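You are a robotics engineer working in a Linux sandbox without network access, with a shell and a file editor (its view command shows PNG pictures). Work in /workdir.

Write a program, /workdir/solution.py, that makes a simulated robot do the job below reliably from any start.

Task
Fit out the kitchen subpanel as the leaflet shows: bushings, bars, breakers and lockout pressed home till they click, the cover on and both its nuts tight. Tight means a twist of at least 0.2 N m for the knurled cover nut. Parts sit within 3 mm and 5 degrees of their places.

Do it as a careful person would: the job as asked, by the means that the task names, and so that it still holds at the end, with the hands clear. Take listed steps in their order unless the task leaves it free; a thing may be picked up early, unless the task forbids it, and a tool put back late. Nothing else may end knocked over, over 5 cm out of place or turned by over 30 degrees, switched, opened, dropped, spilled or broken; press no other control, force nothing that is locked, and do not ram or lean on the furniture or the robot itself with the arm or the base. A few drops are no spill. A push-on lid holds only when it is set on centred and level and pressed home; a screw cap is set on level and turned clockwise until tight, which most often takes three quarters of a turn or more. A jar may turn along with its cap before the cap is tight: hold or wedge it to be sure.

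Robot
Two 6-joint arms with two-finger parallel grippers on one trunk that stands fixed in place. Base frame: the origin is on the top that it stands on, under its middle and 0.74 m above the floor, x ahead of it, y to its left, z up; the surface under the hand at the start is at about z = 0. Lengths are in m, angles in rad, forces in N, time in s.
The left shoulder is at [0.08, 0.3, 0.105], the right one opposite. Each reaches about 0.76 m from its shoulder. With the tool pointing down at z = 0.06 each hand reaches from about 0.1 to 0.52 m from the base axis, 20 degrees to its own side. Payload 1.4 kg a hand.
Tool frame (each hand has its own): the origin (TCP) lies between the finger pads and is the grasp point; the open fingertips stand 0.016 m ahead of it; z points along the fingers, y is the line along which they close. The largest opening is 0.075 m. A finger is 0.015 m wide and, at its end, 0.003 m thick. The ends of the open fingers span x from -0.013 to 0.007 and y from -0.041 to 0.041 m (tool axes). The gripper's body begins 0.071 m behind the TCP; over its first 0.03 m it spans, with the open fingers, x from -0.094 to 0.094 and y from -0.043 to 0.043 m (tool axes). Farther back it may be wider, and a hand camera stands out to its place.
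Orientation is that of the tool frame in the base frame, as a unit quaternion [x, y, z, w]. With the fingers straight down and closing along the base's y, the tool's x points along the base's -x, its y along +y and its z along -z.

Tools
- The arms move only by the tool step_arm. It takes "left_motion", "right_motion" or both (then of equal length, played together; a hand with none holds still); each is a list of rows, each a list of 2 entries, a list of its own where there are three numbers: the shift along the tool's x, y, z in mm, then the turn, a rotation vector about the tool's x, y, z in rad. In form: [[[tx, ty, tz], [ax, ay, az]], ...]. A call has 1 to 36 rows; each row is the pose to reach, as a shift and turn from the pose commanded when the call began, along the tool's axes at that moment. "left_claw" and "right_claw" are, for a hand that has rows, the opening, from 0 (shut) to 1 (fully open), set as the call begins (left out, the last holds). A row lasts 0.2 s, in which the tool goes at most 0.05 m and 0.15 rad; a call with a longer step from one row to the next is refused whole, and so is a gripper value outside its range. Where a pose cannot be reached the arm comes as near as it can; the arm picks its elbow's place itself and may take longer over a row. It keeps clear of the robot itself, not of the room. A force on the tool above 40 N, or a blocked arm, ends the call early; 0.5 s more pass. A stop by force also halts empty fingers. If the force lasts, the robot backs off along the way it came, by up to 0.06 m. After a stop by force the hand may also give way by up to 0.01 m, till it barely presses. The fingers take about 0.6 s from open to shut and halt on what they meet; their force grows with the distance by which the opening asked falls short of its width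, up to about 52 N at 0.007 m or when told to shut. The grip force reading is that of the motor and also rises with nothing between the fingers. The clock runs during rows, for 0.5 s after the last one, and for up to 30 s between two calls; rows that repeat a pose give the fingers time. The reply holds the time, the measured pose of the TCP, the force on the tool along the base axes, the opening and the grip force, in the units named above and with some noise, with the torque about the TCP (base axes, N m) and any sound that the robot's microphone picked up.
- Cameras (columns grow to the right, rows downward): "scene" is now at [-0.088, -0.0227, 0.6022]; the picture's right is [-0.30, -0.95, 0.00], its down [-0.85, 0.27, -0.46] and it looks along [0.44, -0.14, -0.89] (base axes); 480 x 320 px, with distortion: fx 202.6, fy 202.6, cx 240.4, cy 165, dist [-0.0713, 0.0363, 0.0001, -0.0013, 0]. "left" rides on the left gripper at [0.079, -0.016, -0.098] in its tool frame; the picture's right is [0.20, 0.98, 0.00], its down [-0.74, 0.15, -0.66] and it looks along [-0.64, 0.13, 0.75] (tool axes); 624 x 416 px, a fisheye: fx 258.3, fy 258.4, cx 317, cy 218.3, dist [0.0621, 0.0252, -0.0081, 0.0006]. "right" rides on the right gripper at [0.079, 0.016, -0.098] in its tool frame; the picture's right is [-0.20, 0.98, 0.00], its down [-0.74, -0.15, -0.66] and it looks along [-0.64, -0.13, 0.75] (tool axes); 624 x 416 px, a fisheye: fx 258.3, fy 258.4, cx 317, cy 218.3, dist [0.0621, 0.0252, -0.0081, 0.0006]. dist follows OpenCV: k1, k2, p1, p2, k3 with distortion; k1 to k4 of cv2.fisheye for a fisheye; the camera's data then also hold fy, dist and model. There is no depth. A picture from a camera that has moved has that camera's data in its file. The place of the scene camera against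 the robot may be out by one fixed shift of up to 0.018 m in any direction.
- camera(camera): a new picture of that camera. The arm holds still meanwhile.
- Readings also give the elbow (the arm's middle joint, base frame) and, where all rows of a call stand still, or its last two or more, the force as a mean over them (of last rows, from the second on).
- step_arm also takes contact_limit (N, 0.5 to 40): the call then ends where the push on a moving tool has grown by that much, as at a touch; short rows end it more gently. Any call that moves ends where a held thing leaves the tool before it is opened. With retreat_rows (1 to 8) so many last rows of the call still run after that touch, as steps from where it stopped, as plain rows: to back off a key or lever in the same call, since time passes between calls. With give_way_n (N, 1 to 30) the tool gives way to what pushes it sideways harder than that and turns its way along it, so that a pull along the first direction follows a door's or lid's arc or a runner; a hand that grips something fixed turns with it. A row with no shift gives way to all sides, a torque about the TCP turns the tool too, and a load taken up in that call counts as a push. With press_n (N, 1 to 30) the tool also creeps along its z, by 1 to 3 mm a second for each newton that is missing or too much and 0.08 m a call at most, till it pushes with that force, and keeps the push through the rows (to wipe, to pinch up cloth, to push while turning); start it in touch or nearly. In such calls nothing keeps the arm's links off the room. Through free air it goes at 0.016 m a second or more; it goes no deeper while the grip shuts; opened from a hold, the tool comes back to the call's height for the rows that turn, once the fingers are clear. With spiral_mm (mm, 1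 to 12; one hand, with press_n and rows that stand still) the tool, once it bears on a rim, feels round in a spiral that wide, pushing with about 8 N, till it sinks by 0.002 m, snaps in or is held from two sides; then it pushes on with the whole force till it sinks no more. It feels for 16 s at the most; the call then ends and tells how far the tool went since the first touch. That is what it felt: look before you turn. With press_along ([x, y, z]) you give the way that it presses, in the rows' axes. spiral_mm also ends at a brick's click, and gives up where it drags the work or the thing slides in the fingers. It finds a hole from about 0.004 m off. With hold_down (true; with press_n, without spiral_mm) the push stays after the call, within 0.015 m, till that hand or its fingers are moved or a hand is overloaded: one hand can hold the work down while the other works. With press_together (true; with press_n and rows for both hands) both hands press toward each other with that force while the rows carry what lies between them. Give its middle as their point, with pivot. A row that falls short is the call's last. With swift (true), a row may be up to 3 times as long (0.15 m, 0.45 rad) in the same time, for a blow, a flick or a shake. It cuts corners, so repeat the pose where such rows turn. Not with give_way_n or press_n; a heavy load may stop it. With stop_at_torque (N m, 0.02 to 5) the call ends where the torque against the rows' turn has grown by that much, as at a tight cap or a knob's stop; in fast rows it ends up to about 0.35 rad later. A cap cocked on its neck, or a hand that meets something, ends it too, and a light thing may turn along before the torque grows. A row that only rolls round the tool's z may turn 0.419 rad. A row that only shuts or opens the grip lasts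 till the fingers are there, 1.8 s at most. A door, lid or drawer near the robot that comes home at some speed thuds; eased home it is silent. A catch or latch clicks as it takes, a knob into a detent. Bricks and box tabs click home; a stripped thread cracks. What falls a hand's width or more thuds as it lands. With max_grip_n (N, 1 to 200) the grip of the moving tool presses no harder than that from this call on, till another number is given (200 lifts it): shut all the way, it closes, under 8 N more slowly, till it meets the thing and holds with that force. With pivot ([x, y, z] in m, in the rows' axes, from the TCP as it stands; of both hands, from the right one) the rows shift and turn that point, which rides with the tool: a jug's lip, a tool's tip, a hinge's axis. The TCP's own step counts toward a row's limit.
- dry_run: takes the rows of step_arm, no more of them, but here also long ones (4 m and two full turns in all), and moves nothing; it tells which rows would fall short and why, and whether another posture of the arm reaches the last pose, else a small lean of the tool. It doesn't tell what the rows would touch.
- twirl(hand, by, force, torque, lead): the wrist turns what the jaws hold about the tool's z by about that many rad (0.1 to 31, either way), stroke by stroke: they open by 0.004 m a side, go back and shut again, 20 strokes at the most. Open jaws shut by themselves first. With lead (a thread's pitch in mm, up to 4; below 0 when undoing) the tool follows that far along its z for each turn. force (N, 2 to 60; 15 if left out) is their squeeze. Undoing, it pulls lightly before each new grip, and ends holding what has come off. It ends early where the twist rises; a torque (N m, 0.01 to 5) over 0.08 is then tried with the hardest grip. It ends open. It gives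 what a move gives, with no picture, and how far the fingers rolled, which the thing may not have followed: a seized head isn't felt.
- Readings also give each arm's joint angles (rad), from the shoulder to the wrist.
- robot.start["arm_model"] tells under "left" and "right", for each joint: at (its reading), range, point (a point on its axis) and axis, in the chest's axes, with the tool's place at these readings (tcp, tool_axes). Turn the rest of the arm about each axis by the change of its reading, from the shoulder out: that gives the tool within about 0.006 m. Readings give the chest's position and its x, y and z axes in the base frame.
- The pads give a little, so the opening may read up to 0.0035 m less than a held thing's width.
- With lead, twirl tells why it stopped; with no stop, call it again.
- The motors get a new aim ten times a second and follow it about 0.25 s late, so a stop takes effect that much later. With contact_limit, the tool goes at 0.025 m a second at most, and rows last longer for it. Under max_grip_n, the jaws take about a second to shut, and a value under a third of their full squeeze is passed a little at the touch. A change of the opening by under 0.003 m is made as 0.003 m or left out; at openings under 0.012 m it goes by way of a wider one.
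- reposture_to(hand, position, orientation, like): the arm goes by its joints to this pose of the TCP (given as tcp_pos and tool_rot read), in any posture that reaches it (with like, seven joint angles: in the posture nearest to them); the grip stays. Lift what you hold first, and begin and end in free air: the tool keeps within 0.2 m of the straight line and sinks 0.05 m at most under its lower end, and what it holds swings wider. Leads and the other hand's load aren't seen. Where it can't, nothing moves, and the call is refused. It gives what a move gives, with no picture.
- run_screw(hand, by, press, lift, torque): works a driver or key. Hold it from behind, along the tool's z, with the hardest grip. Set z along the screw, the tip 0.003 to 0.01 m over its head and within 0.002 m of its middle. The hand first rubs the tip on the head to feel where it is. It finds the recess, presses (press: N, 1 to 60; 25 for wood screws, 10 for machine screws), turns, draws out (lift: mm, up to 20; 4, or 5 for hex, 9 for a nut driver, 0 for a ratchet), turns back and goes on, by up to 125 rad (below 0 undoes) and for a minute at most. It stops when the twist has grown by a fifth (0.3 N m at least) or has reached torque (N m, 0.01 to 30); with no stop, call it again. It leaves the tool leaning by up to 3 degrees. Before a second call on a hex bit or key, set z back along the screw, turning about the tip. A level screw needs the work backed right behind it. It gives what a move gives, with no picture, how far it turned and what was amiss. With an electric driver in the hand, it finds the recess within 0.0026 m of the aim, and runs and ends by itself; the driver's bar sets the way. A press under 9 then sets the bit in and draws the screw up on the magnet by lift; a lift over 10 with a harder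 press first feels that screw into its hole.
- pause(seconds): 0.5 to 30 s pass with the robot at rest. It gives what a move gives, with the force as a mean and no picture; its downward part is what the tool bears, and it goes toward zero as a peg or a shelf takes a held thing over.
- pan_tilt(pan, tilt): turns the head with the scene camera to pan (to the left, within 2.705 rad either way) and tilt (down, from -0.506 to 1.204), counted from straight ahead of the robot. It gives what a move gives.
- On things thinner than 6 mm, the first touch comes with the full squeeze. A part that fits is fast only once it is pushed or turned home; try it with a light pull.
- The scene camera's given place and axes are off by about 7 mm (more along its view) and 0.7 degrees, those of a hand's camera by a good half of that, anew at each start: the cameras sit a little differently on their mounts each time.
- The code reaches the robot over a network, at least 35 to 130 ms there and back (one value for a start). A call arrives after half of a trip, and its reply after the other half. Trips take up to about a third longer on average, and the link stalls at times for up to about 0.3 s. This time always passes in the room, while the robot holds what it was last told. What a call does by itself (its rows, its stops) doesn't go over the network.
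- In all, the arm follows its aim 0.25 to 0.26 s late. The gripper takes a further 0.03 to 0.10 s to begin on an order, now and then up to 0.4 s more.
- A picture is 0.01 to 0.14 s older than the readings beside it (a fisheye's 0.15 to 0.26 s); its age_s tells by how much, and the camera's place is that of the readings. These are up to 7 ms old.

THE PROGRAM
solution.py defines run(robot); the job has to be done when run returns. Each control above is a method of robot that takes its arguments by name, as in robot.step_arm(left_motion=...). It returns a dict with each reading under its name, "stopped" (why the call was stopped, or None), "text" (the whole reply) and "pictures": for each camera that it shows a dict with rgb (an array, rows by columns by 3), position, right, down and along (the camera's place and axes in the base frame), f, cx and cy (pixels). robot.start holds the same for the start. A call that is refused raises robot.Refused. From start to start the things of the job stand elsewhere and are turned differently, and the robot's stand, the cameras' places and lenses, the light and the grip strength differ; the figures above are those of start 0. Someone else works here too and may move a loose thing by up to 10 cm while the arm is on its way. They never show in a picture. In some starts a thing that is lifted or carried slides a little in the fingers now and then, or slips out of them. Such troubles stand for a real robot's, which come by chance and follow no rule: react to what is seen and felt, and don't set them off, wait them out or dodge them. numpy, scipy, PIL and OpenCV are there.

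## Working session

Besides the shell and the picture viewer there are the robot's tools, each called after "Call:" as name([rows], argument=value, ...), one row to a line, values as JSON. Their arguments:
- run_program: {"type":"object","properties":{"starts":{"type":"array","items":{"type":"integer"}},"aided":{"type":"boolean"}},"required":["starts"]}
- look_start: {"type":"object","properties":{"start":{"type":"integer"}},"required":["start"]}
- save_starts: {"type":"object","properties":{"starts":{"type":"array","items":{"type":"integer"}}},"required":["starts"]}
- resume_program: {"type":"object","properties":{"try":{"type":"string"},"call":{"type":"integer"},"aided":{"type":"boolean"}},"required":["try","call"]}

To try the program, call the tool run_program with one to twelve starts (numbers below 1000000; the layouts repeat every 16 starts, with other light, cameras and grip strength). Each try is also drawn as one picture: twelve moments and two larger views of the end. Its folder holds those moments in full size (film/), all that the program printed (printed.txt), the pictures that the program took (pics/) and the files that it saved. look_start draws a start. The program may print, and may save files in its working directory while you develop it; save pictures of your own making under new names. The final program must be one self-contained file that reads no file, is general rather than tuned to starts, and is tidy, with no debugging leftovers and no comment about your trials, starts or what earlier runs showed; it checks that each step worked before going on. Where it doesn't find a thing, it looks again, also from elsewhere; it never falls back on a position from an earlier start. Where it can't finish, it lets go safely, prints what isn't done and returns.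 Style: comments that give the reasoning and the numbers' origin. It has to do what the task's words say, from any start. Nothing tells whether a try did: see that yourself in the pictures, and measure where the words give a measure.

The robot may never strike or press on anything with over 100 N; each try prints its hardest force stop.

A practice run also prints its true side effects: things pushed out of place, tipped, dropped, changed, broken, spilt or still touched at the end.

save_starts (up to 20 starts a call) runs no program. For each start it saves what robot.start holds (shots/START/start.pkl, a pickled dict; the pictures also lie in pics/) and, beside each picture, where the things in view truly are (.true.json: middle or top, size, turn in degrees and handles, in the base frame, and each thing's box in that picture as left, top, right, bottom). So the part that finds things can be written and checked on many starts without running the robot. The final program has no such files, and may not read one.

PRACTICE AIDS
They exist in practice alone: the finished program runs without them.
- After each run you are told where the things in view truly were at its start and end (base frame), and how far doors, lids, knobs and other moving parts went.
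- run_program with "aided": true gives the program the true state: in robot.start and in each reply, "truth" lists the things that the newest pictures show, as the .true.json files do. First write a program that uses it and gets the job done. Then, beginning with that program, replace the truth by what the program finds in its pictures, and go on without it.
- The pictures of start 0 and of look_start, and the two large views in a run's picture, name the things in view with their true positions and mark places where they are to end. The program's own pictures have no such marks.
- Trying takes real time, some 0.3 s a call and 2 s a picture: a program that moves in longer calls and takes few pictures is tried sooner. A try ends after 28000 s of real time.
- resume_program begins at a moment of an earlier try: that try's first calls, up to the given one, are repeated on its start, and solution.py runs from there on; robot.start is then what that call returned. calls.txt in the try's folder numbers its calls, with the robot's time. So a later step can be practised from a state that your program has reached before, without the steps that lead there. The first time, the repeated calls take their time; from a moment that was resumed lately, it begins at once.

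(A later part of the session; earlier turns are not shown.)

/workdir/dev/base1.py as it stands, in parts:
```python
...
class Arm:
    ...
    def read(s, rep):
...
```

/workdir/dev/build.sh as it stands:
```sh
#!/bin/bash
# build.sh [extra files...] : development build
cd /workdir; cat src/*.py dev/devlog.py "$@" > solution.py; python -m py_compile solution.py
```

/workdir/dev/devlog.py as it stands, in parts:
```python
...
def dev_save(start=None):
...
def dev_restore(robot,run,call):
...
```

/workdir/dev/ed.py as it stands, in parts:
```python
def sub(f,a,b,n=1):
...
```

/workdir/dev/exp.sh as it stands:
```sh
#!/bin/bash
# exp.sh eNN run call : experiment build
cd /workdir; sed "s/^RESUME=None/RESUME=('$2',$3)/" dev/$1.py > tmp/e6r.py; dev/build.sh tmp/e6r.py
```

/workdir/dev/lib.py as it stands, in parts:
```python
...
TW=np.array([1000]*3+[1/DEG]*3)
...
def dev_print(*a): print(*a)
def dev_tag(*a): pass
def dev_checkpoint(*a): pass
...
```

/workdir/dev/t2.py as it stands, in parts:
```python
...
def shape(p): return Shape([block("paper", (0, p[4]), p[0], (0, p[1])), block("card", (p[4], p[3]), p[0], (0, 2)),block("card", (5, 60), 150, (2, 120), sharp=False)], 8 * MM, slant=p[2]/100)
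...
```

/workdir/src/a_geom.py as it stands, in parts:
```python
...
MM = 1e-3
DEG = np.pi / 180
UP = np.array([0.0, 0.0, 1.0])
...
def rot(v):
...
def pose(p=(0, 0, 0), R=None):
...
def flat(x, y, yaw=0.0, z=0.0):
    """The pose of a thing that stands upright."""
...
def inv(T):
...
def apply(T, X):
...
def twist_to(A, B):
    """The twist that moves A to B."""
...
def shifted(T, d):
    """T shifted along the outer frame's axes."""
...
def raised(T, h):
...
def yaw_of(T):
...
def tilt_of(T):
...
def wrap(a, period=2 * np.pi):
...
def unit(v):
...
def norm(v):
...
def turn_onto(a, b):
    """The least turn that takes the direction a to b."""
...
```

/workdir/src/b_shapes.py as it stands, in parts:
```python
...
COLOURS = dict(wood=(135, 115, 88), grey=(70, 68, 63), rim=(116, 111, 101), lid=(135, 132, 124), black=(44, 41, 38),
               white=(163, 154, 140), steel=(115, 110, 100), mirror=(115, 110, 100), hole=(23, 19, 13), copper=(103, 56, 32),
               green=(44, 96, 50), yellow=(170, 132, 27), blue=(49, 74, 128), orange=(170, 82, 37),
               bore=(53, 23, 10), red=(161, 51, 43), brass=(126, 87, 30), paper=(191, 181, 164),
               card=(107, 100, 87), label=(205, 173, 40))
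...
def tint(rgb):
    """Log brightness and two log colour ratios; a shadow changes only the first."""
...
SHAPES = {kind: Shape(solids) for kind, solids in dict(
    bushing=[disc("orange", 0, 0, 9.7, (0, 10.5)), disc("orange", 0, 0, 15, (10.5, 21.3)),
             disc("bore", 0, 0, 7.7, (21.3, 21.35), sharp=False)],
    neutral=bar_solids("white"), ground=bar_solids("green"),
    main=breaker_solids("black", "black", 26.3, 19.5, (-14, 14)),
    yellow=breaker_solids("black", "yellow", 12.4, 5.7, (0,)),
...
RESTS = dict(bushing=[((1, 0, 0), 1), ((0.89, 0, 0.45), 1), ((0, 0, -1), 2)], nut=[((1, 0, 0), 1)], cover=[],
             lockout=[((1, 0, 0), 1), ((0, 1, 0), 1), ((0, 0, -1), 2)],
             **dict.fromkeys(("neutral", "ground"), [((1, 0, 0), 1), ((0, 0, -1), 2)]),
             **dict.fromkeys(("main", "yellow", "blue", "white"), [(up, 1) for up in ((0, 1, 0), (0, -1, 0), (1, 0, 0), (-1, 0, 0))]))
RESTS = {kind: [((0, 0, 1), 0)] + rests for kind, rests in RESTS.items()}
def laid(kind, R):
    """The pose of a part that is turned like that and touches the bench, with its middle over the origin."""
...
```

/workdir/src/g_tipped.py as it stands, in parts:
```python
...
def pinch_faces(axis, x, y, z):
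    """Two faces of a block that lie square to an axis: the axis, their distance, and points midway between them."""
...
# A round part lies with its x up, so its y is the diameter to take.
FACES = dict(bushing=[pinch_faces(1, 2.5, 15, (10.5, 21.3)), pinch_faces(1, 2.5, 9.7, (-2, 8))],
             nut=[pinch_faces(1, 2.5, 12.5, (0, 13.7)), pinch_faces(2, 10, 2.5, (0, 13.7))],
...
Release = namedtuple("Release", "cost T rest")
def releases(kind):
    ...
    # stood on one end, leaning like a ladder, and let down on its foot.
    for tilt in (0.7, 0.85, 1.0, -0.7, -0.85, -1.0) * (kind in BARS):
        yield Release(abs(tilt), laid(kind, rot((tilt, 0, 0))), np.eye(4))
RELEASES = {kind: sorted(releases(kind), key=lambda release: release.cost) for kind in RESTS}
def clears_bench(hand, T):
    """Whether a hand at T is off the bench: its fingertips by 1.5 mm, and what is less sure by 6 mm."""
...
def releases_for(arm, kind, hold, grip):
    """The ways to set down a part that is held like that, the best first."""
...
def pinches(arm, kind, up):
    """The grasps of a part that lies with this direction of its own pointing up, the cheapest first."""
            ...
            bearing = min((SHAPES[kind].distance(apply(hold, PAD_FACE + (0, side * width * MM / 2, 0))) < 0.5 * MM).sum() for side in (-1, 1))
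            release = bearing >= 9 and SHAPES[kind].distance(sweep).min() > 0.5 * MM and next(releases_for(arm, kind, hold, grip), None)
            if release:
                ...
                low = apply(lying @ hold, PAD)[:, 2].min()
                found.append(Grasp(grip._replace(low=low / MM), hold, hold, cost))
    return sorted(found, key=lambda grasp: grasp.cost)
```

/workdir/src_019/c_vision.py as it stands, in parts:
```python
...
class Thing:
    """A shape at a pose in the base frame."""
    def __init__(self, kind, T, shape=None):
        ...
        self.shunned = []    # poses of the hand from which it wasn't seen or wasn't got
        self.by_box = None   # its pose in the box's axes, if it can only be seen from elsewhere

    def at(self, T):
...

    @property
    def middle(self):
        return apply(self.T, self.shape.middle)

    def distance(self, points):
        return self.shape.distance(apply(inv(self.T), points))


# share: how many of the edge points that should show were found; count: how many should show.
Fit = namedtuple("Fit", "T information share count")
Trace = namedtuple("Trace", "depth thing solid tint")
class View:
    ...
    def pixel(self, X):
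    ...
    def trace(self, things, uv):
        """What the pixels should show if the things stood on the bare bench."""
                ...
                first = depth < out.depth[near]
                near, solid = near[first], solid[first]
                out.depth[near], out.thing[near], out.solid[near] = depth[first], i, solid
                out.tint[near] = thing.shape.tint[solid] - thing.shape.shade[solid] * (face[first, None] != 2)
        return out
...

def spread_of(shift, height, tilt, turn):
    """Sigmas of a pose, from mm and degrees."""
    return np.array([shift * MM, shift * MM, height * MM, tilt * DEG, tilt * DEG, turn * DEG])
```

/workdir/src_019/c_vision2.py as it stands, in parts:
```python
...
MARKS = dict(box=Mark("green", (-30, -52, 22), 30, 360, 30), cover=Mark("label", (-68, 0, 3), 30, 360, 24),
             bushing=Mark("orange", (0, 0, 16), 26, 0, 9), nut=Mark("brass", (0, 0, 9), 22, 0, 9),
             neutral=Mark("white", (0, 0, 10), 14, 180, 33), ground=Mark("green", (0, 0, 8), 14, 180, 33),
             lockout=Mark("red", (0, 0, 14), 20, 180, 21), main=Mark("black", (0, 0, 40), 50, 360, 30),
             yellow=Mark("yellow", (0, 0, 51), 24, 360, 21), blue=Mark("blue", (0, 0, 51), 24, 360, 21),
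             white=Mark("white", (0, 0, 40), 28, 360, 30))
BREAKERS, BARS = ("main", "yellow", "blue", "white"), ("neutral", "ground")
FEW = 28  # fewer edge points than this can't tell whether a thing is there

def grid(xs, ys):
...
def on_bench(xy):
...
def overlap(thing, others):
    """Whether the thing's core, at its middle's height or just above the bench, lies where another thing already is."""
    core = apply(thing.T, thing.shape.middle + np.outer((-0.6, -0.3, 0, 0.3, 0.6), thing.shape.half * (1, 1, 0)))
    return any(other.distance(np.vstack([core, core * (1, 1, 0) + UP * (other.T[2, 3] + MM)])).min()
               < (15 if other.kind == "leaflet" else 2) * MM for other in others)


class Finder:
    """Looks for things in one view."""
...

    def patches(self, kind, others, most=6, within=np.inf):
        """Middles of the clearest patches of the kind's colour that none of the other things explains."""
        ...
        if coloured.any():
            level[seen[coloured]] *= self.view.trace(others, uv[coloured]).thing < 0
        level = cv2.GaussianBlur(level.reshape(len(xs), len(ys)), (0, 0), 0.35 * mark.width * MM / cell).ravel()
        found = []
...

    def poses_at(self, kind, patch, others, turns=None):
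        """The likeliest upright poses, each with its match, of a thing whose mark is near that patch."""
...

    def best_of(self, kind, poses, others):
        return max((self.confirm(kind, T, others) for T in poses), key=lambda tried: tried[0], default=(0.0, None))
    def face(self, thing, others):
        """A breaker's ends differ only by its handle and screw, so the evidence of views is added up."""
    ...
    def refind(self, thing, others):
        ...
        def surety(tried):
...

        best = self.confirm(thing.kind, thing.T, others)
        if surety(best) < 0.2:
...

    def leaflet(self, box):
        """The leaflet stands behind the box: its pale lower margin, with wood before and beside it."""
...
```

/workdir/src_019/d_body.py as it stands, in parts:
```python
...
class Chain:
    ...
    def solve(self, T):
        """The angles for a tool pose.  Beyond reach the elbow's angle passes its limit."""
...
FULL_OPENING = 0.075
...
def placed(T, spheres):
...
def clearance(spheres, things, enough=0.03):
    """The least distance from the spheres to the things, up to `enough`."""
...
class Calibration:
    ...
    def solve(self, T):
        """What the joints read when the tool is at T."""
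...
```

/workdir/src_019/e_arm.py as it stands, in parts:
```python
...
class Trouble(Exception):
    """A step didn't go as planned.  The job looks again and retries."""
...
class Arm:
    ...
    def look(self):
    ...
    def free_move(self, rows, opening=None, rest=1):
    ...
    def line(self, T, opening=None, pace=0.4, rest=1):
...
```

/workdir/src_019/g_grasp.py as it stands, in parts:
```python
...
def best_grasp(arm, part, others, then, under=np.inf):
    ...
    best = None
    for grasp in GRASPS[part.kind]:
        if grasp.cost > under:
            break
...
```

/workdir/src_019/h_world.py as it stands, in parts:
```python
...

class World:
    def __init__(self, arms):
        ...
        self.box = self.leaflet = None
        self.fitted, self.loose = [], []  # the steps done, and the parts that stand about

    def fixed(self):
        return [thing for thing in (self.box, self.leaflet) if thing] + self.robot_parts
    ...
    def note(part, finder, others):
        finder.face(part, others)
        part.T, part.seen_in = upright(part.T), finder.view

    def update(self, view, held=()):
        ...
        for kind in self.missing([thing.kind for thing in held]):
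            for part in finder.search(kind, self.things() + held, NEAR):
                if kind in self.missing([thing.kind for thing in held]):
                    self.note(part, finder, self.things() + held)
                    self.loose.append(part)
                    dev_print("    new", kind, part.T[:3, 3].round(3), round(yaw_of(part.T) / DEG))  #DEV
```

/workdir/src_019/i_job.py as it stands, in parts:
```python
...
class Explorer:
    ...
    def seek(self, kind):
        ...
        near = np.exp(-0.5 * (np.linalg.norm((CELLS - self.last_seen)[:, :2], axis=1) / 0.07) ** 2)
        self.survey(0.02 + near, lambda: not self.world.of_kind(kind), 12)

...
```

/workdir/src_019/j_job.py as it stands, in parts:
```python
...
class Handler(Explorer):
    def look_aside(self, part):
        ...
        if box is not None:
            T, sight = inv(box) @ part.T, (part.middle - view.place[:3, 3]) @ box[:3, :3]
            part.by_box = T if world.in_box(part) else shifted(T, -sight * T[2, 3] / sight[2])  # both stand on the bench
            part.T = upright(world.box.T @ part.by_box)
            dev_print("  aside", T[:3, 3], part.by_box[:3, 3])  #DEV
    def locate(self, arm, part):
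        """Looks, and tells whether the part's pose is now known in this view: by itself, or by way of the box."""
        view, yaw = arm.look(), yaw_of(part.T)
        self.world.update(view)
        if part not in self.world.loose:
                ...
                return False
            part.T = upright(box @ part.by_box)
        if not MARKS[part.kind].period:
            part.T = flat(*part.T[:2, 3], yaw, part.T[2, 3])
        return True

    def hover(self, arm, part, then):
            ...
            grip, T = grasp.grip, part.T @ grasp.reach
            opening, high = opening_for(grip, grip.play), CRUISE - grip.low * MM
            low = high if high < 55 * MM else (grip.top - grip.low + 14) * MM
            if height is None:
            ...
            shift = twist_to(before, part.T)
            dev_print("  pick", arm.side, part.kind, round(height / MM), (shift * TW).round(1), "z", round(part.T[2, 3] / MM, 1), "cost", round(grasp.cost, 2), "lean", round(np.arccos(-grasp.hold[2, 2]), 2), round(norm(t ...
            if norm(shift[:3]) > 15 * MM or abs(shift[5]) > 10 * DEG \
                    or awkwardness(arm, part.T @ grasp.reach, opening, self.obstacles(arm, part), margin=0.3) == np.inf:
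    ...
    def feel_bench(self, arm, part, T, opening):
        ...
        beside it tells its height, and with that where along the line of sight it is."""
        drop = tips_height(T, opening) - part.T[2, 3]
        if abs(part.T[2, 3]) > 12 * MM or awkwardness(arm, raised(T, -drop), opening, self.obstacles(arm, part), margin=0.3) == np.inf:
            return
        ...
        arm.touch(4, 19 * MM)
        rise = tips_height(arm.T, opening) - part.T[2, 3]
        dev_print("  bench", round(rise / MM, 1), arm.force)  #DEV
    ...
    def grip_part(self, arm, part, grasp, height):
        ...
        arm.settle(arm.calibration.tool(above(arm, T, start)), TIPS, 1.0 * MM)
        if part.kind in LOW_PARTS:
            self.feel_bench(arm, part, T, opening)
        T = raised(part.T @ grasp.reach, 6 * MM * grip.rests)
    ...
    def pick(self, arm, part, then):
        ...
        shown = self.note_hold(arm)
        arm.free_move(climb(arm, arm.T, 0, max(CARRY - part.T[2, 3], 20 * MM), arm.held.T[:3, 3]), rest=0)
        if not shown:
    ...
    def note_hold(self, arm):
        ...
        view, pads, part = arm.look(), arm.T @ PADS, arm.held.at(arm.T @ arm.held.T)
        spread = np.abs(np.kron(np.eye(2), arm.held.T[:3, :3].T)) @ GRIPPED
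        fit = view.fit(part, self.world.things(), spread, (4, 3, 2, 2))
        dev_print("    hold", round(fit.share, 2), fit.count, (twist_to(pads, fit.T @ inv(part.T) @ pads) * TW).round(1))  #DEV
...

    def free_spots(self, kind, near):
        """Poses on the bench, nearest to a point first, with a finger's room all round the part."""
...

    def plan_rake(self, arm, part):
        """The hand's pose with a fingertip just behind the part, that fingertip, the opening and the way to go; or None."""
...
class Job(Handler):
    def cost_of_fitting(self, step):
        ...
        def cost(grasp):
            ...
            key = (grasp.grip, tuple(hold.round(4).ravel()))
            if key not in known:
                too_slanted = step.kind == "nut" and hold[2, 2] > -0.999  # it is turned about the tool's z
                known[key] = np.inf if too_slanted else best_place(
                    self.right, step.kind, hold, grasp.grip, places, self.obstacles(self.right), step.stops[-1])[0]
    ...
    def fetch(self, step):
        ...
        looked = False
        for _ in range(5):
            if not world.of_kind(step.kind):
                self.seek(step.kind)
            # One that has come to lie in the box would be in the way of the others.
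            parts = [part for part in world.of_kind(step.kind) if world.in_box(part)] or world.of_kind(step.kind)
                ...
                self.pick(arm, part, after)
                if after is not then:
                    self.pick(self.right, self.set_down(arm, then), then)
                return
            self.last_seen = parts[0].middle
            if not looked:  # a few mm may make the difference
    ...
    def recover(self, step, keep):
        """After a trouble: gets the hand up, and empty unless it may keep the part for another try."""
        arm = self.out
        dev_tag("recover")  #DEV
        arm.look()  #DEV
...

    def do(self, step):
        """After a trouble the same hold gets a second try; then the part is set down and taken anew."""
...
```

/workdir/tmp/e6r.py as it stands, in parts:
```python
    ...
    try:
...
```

```bash
cd /workdir/dev; python - <<'E'
from ed import *
# --- tipped module
sub('g_tipped.py','(0.7, 0.85, 1.0, -0.7, -0.85, -1.0) * (kind in BARS)','(0.7, 0.85, 1.0, 1.15, -0.7, -0.85, -1.0, -1.15) * (kind in BARS)')
sub('g_tipped.py','''                found.append(Grasp(grip._replace(low=low / MM), hold, hold, cost))
''','''                found += [Grasp(grip._replace(low=low / MM), hold, spin @ hold, cost)
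                          for spin in same_places(kind, np.eye(4)) if norm(apply(spin, up) - up) < 0.05]
''')
sub('g_tipped.py','pinch_faces(1, 2.5, 9.7, (-2, 8))','pinch_faces(1, 2.5, 9.7, (-1, 8))')
sub('g_tipped.py','bearing >= 9','bearing >= 8')
sub('g_grasp.py','''    for grasp in GRASPS[part.kind]:
''','''    for grasp in pinches(arm, part.kind, tuple(part.T[2, :3].round(2))) if part.tipped else GRASPS[part.kind]:
''')
# --- things
sub('c_vision.py','''        self.by_box = None ''','''        self.unsure = False  # it may have fallen over, so each look tries all the ways to lie
        self.by_box = None ''')
sub('c_vision.py','''    def distance(self, points):
        return self.shape.distance(apply(inv(self.T)''','''    @property
    def foot(self):
        return apply(self.T, self.shape.points)[:, 2].min()

    @property
    def tipped(self):
        return tilt_of(self.T) > 5 * DEG

    def distance(self, points):
        return self.shape.distance(apply(inv(self.T)''')
sub('c_vision.py','''                near, solid = near[first], solid[first]
''','''                near, solid, top = near[first], solid[first], np.abs(thing.T[2, :3]).argmax()
''')
sub('c_vision.py','(face[first, None] != 2)','(face[first, None] != top)')
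sub('c_vision.py','''def spread_of(shift, height, tilt, turn):
    """Sigmas of a pose, from mm and degrees."""
    return np.array([shift * MM, shift * MM, height * MM, tilt * DEG, tilt * DEG, turn * DEG])
''','''def spread_of(shift, height, tilt, turn):
    """Sigmas of a pose, from mm and degrees."""
    return np.array([shift * MM, shift * MM, height * MM, tilt * DEG, tilt * DEG, turn * DEG])


def spread_for(T, spread):
    """Sigmas along and about the outer axes, as sigmas in T's own."""
    return np.sqrt(np.kron(np.eye(2), T[:3, :3].T) ** 2 @ spread ** 2)
''')
sub('j_job.py','''        spread = np.abs(np.kron(np.eye(2), arm.held.T[:3, :3].T)) @ GRIPPED
        fit = view.fit(part, self.world.things(), spread, (4, 3, 2, 2))''','''        fit = view.fit(part, self.world.things(), spread_for(arm.held.T, GRIPPED), (4, 3, 2, 2))''')
# --- finder
between('c_vision2.py','    def poses_at','    def best_of','''    def poses_at(self, kind, patch, others, turns=None, rest=np.eye(4)):
        """The likeliest poses, each with its match, of a thing that lies like `rest` with its mark in line with that patch."""
        mark, eye = MARKS[kind], self.view.place[:3, 3]
        spot, period = apply(rest, np.array(mark.middle) * MM), mark.period if abs(rest[2, 2]) > 0.99 else 360
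        patch = eye + (patch - eye) * (spot[2] - eye[2]) / (patch[2] - eye[2])
        steps = np.linspace(-1, 1, 11) * mark.span * MM
        shifts = np.c_[grid(steps, steps), np.zeros(len(steps) ** 2)]
        found = []
        for yaw in np.arange(-period / 2, period / 2 + 1e-3 * (not period), 12) * DEG if turns is None else turns:
            T = flat(*(patch - rot(UP * yaw) @ spot)[:2], yaw) @ rest
            scores = self.match(Thing(kind, T), others, shifts)
            found.append((scores.max(), yaw, shifted(T, shifts[scores.argmax()])))
        best = []
        for score, yaw, T in sorted(found, key=lambda f: -f[0]):
            if all(abs(wrap(yaw - other, (period or 360) * DEG)) > 20 * DEG for _, other, _ in best):
                best.append((score, yaw, T))
        return [(score, T) for score, _, T in best[:3] if score > best[0][0] - 0.15]

    def any_poses_at(self, kind, patch, others):
        """The same for a part that may lie in any way, on whatever is under it.  A breaker may lean on its neighbour."""
        hit = self.view.trace(others, self.view.pixel(patch[None]))
        ground = max(0, self.view.place[2, 3] + hit.depth[0] * unit(patch - self.view.place[:3, 3])[2])
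        ups = [up for up, _ in RESTS[kind]] + [(0, math.sin(a), math.cos(a)) for a in LEANING if kind in BREAKERS]
        found = [self.poses_at(kind, patch, others, rest=raised(laid(kind, turn_onto(up, UP)), ground)) for up in ups]
        best = max(poses[0][0] for poses in found)
        return [(score, T) for poses in found for score, T in poses[:2] if score > best - 0.2]

    def confirm(self, kind, T, others):
        """Fits the edges from a rough pose.  Returns a mark out of 1 for edges and colouring, and the fit."""
        thing = Thing(kind, T)
        spread = spread_of(6, 3, 8 if thing.tipped or thing.foot > 12 * MM else 1, 10)
        fit = self.view.fit(thing, others, spread_for(T, spread), (7, 5, 3, 2, 2))
        match = self.match(Thing(kind, fit.T), others, np.zeros((1, 3)))[0] if fit.count >= FEW else 0.0
        return (2 * fit.share + match) / 3 * np.clip(match / 0.25, 0, 1), fit

''')
sub('c_vision2.py','''FEW = 28 ''','''LEANING = (0.5, 0.8, 1.1, -0.5, -0.8, -1.1)
FEW = 28 ''')
between('c_vision2.py','        best = self.confirm(thing.kind, thing.T, others)','    def leaflet','''        kind, best = thing.kind, self.confirm(thing.kind, thing.T, others)
        patch = apply(thing.T, np.array(MARKS[kind].middle) * MM)
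        if surety(best) < 0.2:
            turns = np.array([-12, 0, 12] if MARKS[kind].period or thing.tipped else [0]) * DEG
            poses = self.poses_at(kind, patch, others, turns, raised(thing.T, -thing.foot * (thing.foot < 9 * MM)))
            best = max([best] + [self.confirm(kind, T, others) for _, T in poses], key=surety)
        if thing.unsure:
            other = self.best_of(kind, [T for _, T in self.any_poses_at(kind, patch, others)], others)
            best = other if other[0] > best[0] + 0.02 and surety(other) > 0 else best
        return surety(best), best[1]

    def search(self, kind, others, within, upset):
        """The things of that kind that show, apart from the other things, the best first.
        After an upset they needn't stand upright, nor on the bench."""
        found = []
        for patch in self.patches(kind, others, within=within, on_others=upset):
            around = others + [thing for _, thing in found]
            poses = (self.any_poses_at if upset else self.poses_at)(kind, patch, around)
            mark, fit = self.best_of(kind, [T for match, T in poses if match > 0.05], around)
            if mark > 0.56 and fit.count >= 45 and not overlap(Thing(kind, fit.T), around):
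                found.append((mark, Thing(kind, fit.T)))
        return [thing for _, thing in sorted(found, key=lambda f: -f[0])]

''')
sub('c_vision2.py','def patches(self, kind, others, most=6, within=np.inf):','def patches(self, kind, others, most=6, within=np.inf, on_others=False):')
sub('c_vision2.py','''            level[seen[coloured]] *= self.view.trace(others, uv[coloured]).thing < 0
''','''            explained = self.view.trace(others, uv[coloured]).thing >= 0
            if on_others:  # only what has about the same colour explains a patch, give or take some pixels
                explained = np.any([np.linalg.norm((self.view.trace(others, uv[coloured] + d).tint - tint(COLOURS[mark.colour])) * (0.4, 1, 1), axis=1) < 0.4
                                    for d in grid((-4, 0, 4), (-4, 0, 4))], axis=0) & explained
            level[seen[coloured]] *= ~explained
''')
between('c_vision2.py','    core = apply(thing.T, thing.shape.middle','class Finder','''    core = apply(thing.T, thing.shape.middle + np.outer((-0.6, -0.3, 0, 0.3, 0.6), thing.shape.half * (1, 1, 0)))
    return any(other.distance(np.vstack([core, core * (1, 1, 0) + UP * max(other.foot + MM, thing.foot + 4 * MM * (thing.foot > 9 * MM))])).min()
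               < (15 if other.kind == "leaflet" else 2) * MM for other in others)


''')
# --- world
sub('h_world.py','''class World:''','''def settled(kind, T):
    """A part's fitted pose, levelled if it is within 8 degrees of one of its ways to lie."""
    if not MARKS[kind].period and abs(T[2, 2]) < 0.99:
        T = T @ flat(0, 0, math.atan2(T[2, 1], T[2, 0]))
    T, up = max(((S, up) for S in same_places(kind, T) for up, _ in RESTS[kind]), key=lambda pair: round(pair[0][2, :3] @ pair[1], 6))
    middle = pose(SHAPES[kind].middle)
    return T @ middle @ pose(R=turn_onto(up, T[2, :3])) @ inv(middle) if T[2, :3] @ up > 0.99 else T


class World:''')
sub('h_world.py','''        self.fitted, self.loose = [], []  # the steps done, and the parts that stand about
''','''        self.fitted, self.loose = [], []  # the steps done, and the parts that stand about
        self.upset = False                # something has gone wrong, so parts may have fallen
''')
sub('h_world.py','part.T, part.seen_in = upright(part.T), finder.view','part.T, part.seen_in = settled(part.kind, part.T), finder.view')
sub('h_world.py','finder.search(kind, self.things() + held, NEAR):','finder.search(kind, self.things() + held, NEAR, self.upset):')
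sub('h_world.py','''                    self.loose.append(part)
''','''                    part.unsure = self.upset
                    self.loose.append(part)
''')
sub('h_world.py','round(yaw_of(part.T) / DEG))  #DEV','round(yaw_of(part.T) / DEG), "up", part.T[2, :3].round(2), round(part.foot / MM, 1))  #DEV')
sub('i_job.py','self.survey(0.02 + near, lambda: not self.world.of_kind(kind), 12)','self.survey(0.02 + near, lambda: kind in self.world.missing(), 12)')
# --- handler
sub('j_job.py','''            T, sight = inv(box) @ part.T, (part.middle - view.place[:3, 3]) @ box[:3, :3]
            part.by_box = T if world.in_box(part) else shifted(T, -sight * T[2, 3] / sight[2])  # both stand on the bench
            part.T = upright(world.box.T @ part.by_box)''','''            T, sight = inv(box) @ part.T, (part.middle - view.place[:3, 3]) @ box[:3, :3]
            part.by_box = T if world.in_box(part) else shifted(T, -sight * part.at(T).foot / sight[2])  # both stand on the bench
            part.T = settled(part.kind, world.box.T @ part.by_box)''')
sub('j_job.py','part.T = upright(box @ part.by_box)','part.T = settled(part.kind, box @ part.by_box)')
sub('j_job.py','''        view, yaw = arm.look(), yaw_of(part.T)
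''','''        view, before = arm.look(), part.T
''')
sub('j_job.py','''        if not MARKS[part.kind].period:
            part.T = flat(*part.T[:2, 3], yaw, part.T[2, 3])
''','''        if not MARKS[part.kind].period and part.T[2, 2] * before[2, 2] > 0.999:  # a round part's turn means nothing
            part.T = pose(part.T[:3, 3], before[:3, :3])
''')
sub('j_job.py','abs(shift[5]) > 10 * DEG','norm(shift[3:]) > 10 * DEG')
sub('j_job.py','''            opening, high = opening_for(grip, grip.play), CRUISE - grip.low * MM
''','''            opening, high = opening_for(grip, grip.play), max(CRUISE - part.foot - grip.low * MM, (grip.top - grip.low + 14) * MM)
''')
sub('j_job.py','round(part.T[2, 3] / MM, 1), "cost"','round(part.foot / MM, 1), "cost"')
sub('j_job.py','''        drop = tips_height(T, opening) - part.T[2, 3]
        if abs(part.T[2, 3]) > 12 * MM or''','''        drop = tips_height(T, opening) - part.foot
        if abs(part.foot) > 12 * MM or''')
sub('j_job.py','rise = tips_height(arm.T, opening) - part.T[2, 3]','rise = tips_height(arm.T, opening) - part.foot')
sub('j_job.py','''        if part.kind in LOW_PARTS:
            self.feel_bench''','''        if grip.low < 16 and part.kind != "cover":
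            self.feel_bench''')
sub('j_job.py','max(CARRY - part.T[2, 3], 20 * MM)','max(CARRY - part.foot, 20 * MM)')
between('j_job.py','    def free_spots','    def plan_rake','''    def free_spots(self, outline, near):
        """Poses on the bench, nearest to a point first, with a finger's room all round these points."""
        things = self.world.things()
        sides = [np.linspace(a, b, 2 + int((b - a) / 0.016)) for a, b in zip(outline.min(0)[:2], outline.max(0)[:2])]
        skirt = np.pad(grid(*sides), ((0, 0), (0, 2)), constant_values=0.012)
        spots = CELLS[on_bench(CELLS[:, :2] + 0.06) & on_bench(CELLS[:, :2] - 0.06)]
        spots = [spot for spot in spots if min(norm(spot - arm.chain.base) for arm in self.arms) > 0.18]
        for (x, y, _), yaw in itertools.product(sorted(spots, key=lambda spot: norm(spot[:2] - near[:2])), sorted(range(-150, 181, 30), key=abs)):
            if clearance(placed(T := flat(x, y, yaw * DEG), skirt), things) > 0.016:
                yield T

    def plan_setting_down(self, arm, then):
        """The held part's poses as it is let go and after that: as nearly upright as can be, and easy for the right hand."""
        kind, grasp, hold, best = arm.held.kind, arm.grasp, inv(arm.held.T), (np.inf, None, None)
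        between = (self.world.box.T[:3, 3] + arm.chain.base) / 2
        options = RELEASES[kind][:1] if grasp.grip.yaws else itertools.chain(
            *(releases_for(arm, kind, T, grasp.grip) for T in (hold, grasp.hold)))
        for release in itertools.islice(options, 6):
            outline = np.vstack([apply(T, arm.held.shape.points) for T in (release.T, release.rest)])
            for T in itertools.islice(self.free_spots(outline, between), 900):
                cost, there = awkwardness(arm, T @ release.T @ hold, opening_for(grasp.grip, 6), self.obstacles(arm), 15 * MM), Thing(kind, T @ release.rest)
                if cost < best[0] and (again := best_grasp(self.right, there, self.obstacles(self.right), ferrying if there.tipped else then, best[0] - cost)):
                    best = (cost + again.cost, T @ release.T, there.T)
                if best[0] < 0.45 + 1.8 * there.tipped:
                    break
            if best[0] < np.inf:
                dev_print("  set down at", best[1][:3, 3], "up", best[1][2, :3].round(2), round(best[0], 2), arm.solve(best[1] @ hold).round(2))  #DEV
                return best[1:]
        raise Trouble(f"there is no room to set the {kind} down")

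    def set_down(self, arm, then):
        dev_tag("set down")  #DEV
        kind, grip, foot = arm.held.kind, arm.grasp.grip, arm.held.middle
        place, rest = self.plan_setting_down(arm, then)
        self.go(arm, above(arm, place @ inv(arm.held.T), CARRY, foot))
        view = arm.look()
        try:
            self.see_held(arm, view)
        except Trouble:  # however it hangs in the fingers, it is best off on the bench
            if not holds(arm, grip):
                raise
        self.world.update(view, [arm.held.at(arm.T @ arm.held.T)])
        T = place @ inv(arm.held.T)
        if clearance(placed(T, arm.hand(held=arm.held)), self.world.loose) < 3 * MM or not clears_bench(arm.hand(), raised(T, 8 * MM)):
            raise Trouble(f"something is in the {kind}'s way")
        arm.free_move(climb(arm, T, CARRY, 12 * MM, foot))
        arm.touch(4, 24 * MM)
        dev_print("  down", (twist_to(place, arm.T @ arm.held.T) * TW).round(1), arm.force)  #DEV
        arm.look()  #DEV
        part = Thing(kind, shifted(rest, (arm.T @ arm.held.T - place)[:3, 3]))
        part.facing, part.unsure = 1.0, self.world.upset
        self.world.loose.append(part)
        if abs(T[2, 1]) > 0.4:  # a bar that leans on the lower finger sinks with it, and then slides off it
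            arm.held = None
            for opening in np.linspace(arm.opening, FULL_OPENING, 5)[1:]:
                arm.grip(opening, 0.4)
                arm.look()  #DEV
            arm.line(shifted(arm.T, -np.sign(T[2, 1]) * unit(T[:3, 1] * (1, 1, 0)) * 25 * MM), pace=0.15)
            arm.look()  #DEV
        self.back_off(arm, max(arm.opening, opening_for(grip, 6)))
        return part

''')
sub('j_job.py','''            if key not in known:
                too_slanted = step.kind == "nut" and hold[2, 2] > -0.999  # it is turned about the tool's z
                known[key] = np.inf if too_slanted else best_place(''','''            if key not in known:  # a pinch is only for turning a part over, and a nut is turned about the tool's z
                known[key] = np.inf if not grasp.grip.yaws or step.kind == "nut" and hold[2, 2] > -0.999 else best_place(''')
sub('j_job.py','''        for _ in range(5):
            if not world.of_kind(step.kind):
                self.seek(step.kind)
''','''        for _ in range(6):
            if not world.of_kind(step.kind):
                self.seek(step.kind)
''')
sub('j_job.py','''                if after is not then:
                    self.pick(self.right, self.set_down(arm, then), then)
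                return
''','''                if after is then:
                    return
                part = self.set_down(arm, then)
                if not part.tipped:
                    return self.pick(self.right, part, then)
                continue
''')
between('j_job.py','        arm = self.out\n        dev_tag("recover")','    def do(self','''        arm, self.world.upset = self.out, True
        dev_tag("recover")  #DEV
        arm.look()  #DEV
        if arm.held and holds(arm, arm.grasp.grip):
            part = arm.held.at(arm.T @ arm.held.T)
            arm.free_move(climb(arm, arm.T, 0, max(10 * MM, CARRY - part.foot), arm.held.middle))
            if not keep or arm is not self.right or not arm.grasp.grip.yaws:
                self.set_down(arm, self.cost_of_fitting(step))
            return
        slipped = arm.held
        self.back_off(arm, max(arm.opening, 20 * MM) + 4 * MM)
        self.world.update(arm.look())
        if slipped:  # till it is found it may be in the way of anything
            self.last_seen = arm.T[:3, 3]
            self.seek(slipped.kind)

''')
E
cat > /workdir/dev/e12.py <<'E'
import traceback
RESUME=None
CASES=[]
def tip_over(job,kind,up,arm=None):
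    """dev: lay a part of that kind down with `up` up"""
    w=job.world; rest=laid(kind,turn_onto(up,UP)); keep=RELEASES[kind]
    RELEASES[kind]=[Release(0.1+1.5*t,laid(kind,rot(t*a)@rest[:3,:3]),rest) for t in (0,0.09,0.18,0.27,0.36,0.45) for a in np.vstack([np.eye(3)[:2],-np.eye(3)[:2]])]
    pinches.cache_clear(); old=Thing.tipped; oldbg=best_grasp
    cur=[p for p in w.of_kind(kind) if not p.tipped] if up[2]>-0.9 else [p for p in w.of_kind(kind) if p.tipped]
    Thing.tipped=property(lambda s: s.kind==kind or old.fget(s))
    try:
        plans=[(g.cost,k,p,a) for k,p in enumerate(cur) for a in job.arms if (g:=best_grasp(a,p,job.obstacles(a,p),ferrying))]
        c,_,p,a=min(plans,key=lambda x:x[0]); job.pick(a,p,ferrying)
        globals()['best_grasp']=lambda *x,**k: Grasp(None,None,None,0.0)
        part=job.set_down(a,ferrying)
    finally:
        Thing.tipped=old; RELEASES[kind]=keep; pinches.cache_clear(); globals()['best_grasp']=oldbg
    return part
def photos(job,part,n=4):
    arm=job.right; dev_tag('photo '+part.kind)
    sw=math.atan2(*(part.middle-arm.chain.base)[1::-1])
    for yaw,d in ((0,0.15),(1.5,0.17),(-1.5,0.17),(0.3,0.26))[:n]:
        q=vantage(arm,part.middle,sw+yaw,d,job.obstacles(arm))
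        if q is not None:
            job.go(arm,q,FULL_OPENING); arm.look()
def run(robot):
    job=dev_restore(robot,*RESUME)
    for kind,up in CASES:
        try:
            dev_print('=====',0,kind,up)
            part=tip_over(job,kind,up); photos(job,part); dev_checkpoint()
        except Exception:
            dev_print(traceback.format_exc())
            try: job.recover([s for s in STEPS if s.kind==kind][0],False); job.world.upset=False
            except Exception: dev_print(traceback.format_exc())
    dev_checkpoint(); dev_save(job.robot.start)
E
cd /workdir; grep ckpt runs/019_start33/dev.txt | head -3; python dev/t50.py | grep -A3 "^bush\|^neut"; python dev/t9.py 1 15 9
```

```text
[90s p20 m23]   ckpt 43 
[130s p24 m40]   ckpt 64 aligned
[144s p25 m48]   ckpt 73 
bushing [1 0 0] 99 0.3s
    cost 1.06 w 30.0 low 6.4 pad at [ 0.  0. 13.] pick lean 34 (x up 0.56) place lean 45 side 0 release 0.27 up [0.18 0.   0.98]
    cost 1.12 w 30.0 low 6.2 pad at [ 0.  0. 19.] pick lean 46 (x up -0.72) place lean 39 side 0 release 0.14 up [0.09 0.   1.  ]
bushing [0.89 0.   0.45] 90 0.2s
    cost 0.60 w 30.0 low 6.6 pad at [ 0.  0. 13.] pick lean 17 (x up 0.30) place lean 46 side 0 release 0.00 up [0. 0. 1.]
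    cost 0.68 w 30.0 low 5.9 pad at [ 0.  0. 13.] pick lean 29 (x up -0.48) place lean 35 side 0 release 0.00 up [0. 0. 1.]
    cost 0.86 w 30.0 low 8.0 pad at [ 0.  0. 13.] pick lean 0 (x up 0.00) place lean 48 side 0 release 0.41 up [0.27 0.   0.96]
bushing [ 0  0 -1] 528 0.1s
    cost 3.48 w 19.4 low 11.4 pad at [0. 0. 1.] pick lean 29 (x up 0.48) place lean 46 side 0 release 2.41 up [ 0.96  0.   -0.27]
nut [1 0 0] 150 0.2s
    cost 1.19 w 25.0 low 3.9 pad at [ 0.  0. 11.] pick lean 34 (x up 0.56) place lean 45 side 0 release 0.27 up [0.18 0.   0.98]
--
neutral [1 0 0] 150 0.2s
    cost 1.53 w 21.6 low 2.9 pad at [ 5.  0. 11.] pick lean 34 (x up 0.56) place lean 69 side 50 release 0.70 up [0.   0.64 0.76]
    cost 2.09 w 21.6 low 2.7 pad at [  5. -17.  11.] pick lean 46 (x up -0.72) place lean 53 side 33 release 1.00 up [ 0.   -0.84  0.54]
    cost 2.21 w 21.6 low 2.7 pad at [  5. -17.  11.] pick lean 40 (x up -0.64) place lean 54 side 24 release 1.15 up [ 0.   -0.91  0.41]
neutral [ 0  0 -1] 900 0.6s
    cost 2.22 w 14.0 low 3.0 pad at [  0. -34.  10.] pick lean 46 (x up -0.72) place lean 68 side 0 release 1.15 up [ 0.   -0.91  0.41]
1 bus bus bus bus:.3/.0 neu:.5/.2 gro:L:.2/.0 mai yel blu whi:.2/.0 yel yel blu cov:.3/.0 nut:L:.4/.0 nut:L:.6/.0 36
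15 bus bus bus bus:.1/.0 neu:.5/.0 gro:L mai yel blu whi:.4/.0 yel yel:.1/.0 blu cov:.3/.0 nut:L:.6/.0 [nut [ 0.443 -0.093] r=0.435 rake [('left', 0.0, np.float64(0.6), array([0.001, 0.06 ]))] 2s] 42
9 bus bus bus bus:R1:.6/.0 neu gro:L:.2/.0 mai yel blu whi:.1/.0 yel yel blu cov:.3/.0 nut:L:.5/.0 nut:L:.6/.0 44
```

```bash
cd /workdir; python - <<'E'
s=open('dev/e12.py').read()
s=s.replace("CASES=[]","CASES=[('yellow',(0,1,0)),('bushing',(1,0,0)),('lockout',(1,0,0)),('neutral',(1,0,0)),('nut',(1,0,0)),('main',(0,1,0)),('blue',(1,0,0))]")
s=s.replace("    pinches.cache_clear(); old","    if kind in BARS: RELEASES[kind]=[Release(abs(t),laid(kind,rot((t,0,0))@rest[:3,:3]),rest) for t in (0.7,-0.7,0.85,-0.85,1,-1)]\n    pinches.cache_clear(); old")
open('dev/e12.py','w').write(s)
E
dev/exp.sh e12 019_start33 43
```

```text
(no output)
```

Call:
resume_program(try="019_start33", call=43)

```text
start 33: the program ran to its end; ended at 345 s after 130 calls; force stops 0; side effects: none; picture: runs/022_start33/film.png
truly, at the start (base frame, m): subpanel cover middle [0.309, 0.168, 0.015], turned -99.0 degrees; cable bushing middle [0.132, -0.349, 0.011], turned -78.0 degrees; cable bushing middle [0.258, -0.471, 0.011], turned -60.0 degrees; cable bushing middle [0.174, -0.457, 0.011], turned -54.0 degrees; cable bushing middle [0.147, -0.527, 0.011], turned -93.0 degrees; white neutral bar middle [0.551, 0.0, 0.011], turned -91.0 degrees; green ground bar middle [0.516, 0.121, 0.011], turned -68.0 degrees; wide main breaker middle [0.429, -0.396, 0.034], turned -102.0 degrees; yellow topped breaker middle [0.31, -0.532, 0.034], turned -92.0 degrees; blue topped breaker middle [0.32, -0.402, 0.034], turned -79.0 degrees; white topped breaker middle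 [0.428, -0.597, 0.034], turned -86.0 degrees; yellow topped breaker middle [0.437, -0.485, 0.034], turned -92.0 degrees; yellow topped breaker middle [0.331, -0.624, 0.034], turned -77.0 degrees; blue topped breaker middle [0.344, -0.474, 0.034], turned -97.0 degrees; knurled cover nut middle [0.591, 0.021, 0.007], turned -58.0 degrees; knurled cover nut middle [0.58, 0.113, 0.007], turned -110.0 degrees
truly, at the end (base frame, m): subpanel cover middle [0.309, 0.168, 0.015], turned -99.0 degrees; cable bushing middle [0.132, -0.349, 0.011], turned -78.0 degrees; cable bushing middle [0.316, -0.44, 0.013], turned -37.0 degrees; cable bushing middle [0.289, -0.486, 0.013], turned -65.0 degrees; white neutral bar middle [0.551, 0.0, 0.011], turned -91.0 degrees; green ground bar middle [0.516, 0.121, 0.011], turned -68.0 degrees; wide main breaker middle [0.189, -0.475, 0.034], turned 168.0 degrees; yellow topped breaker middle [0.31, -0.532, 0.034], turned -92.0 degrees; blue topped breaker middle [0.09, -0.124, 0.038], turned -67.0 degrees; white topped breaker middle [0.428, -0.597, 0.034], turned -86.0 degrees; yellow topped breaker middle [0.437, -0.485, 0.034], turned -92.0 degrees; yellow topped breaker middle [0.169, -0.156, 0.034], turned 1.0 degrees; blue topped breaker middle [0.346, -0.475, 0.034], turned -96.0 degrees; knurled cover nut middle [0.591, 0.021, 0.007], turned -58.0 degrees; knurled cover nut middle [0.157, 0.029, 0.012], turned -29.0 degrees; handle lockout middle [0.371, -0.696, 0.01], turned -25.0 degrees
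```

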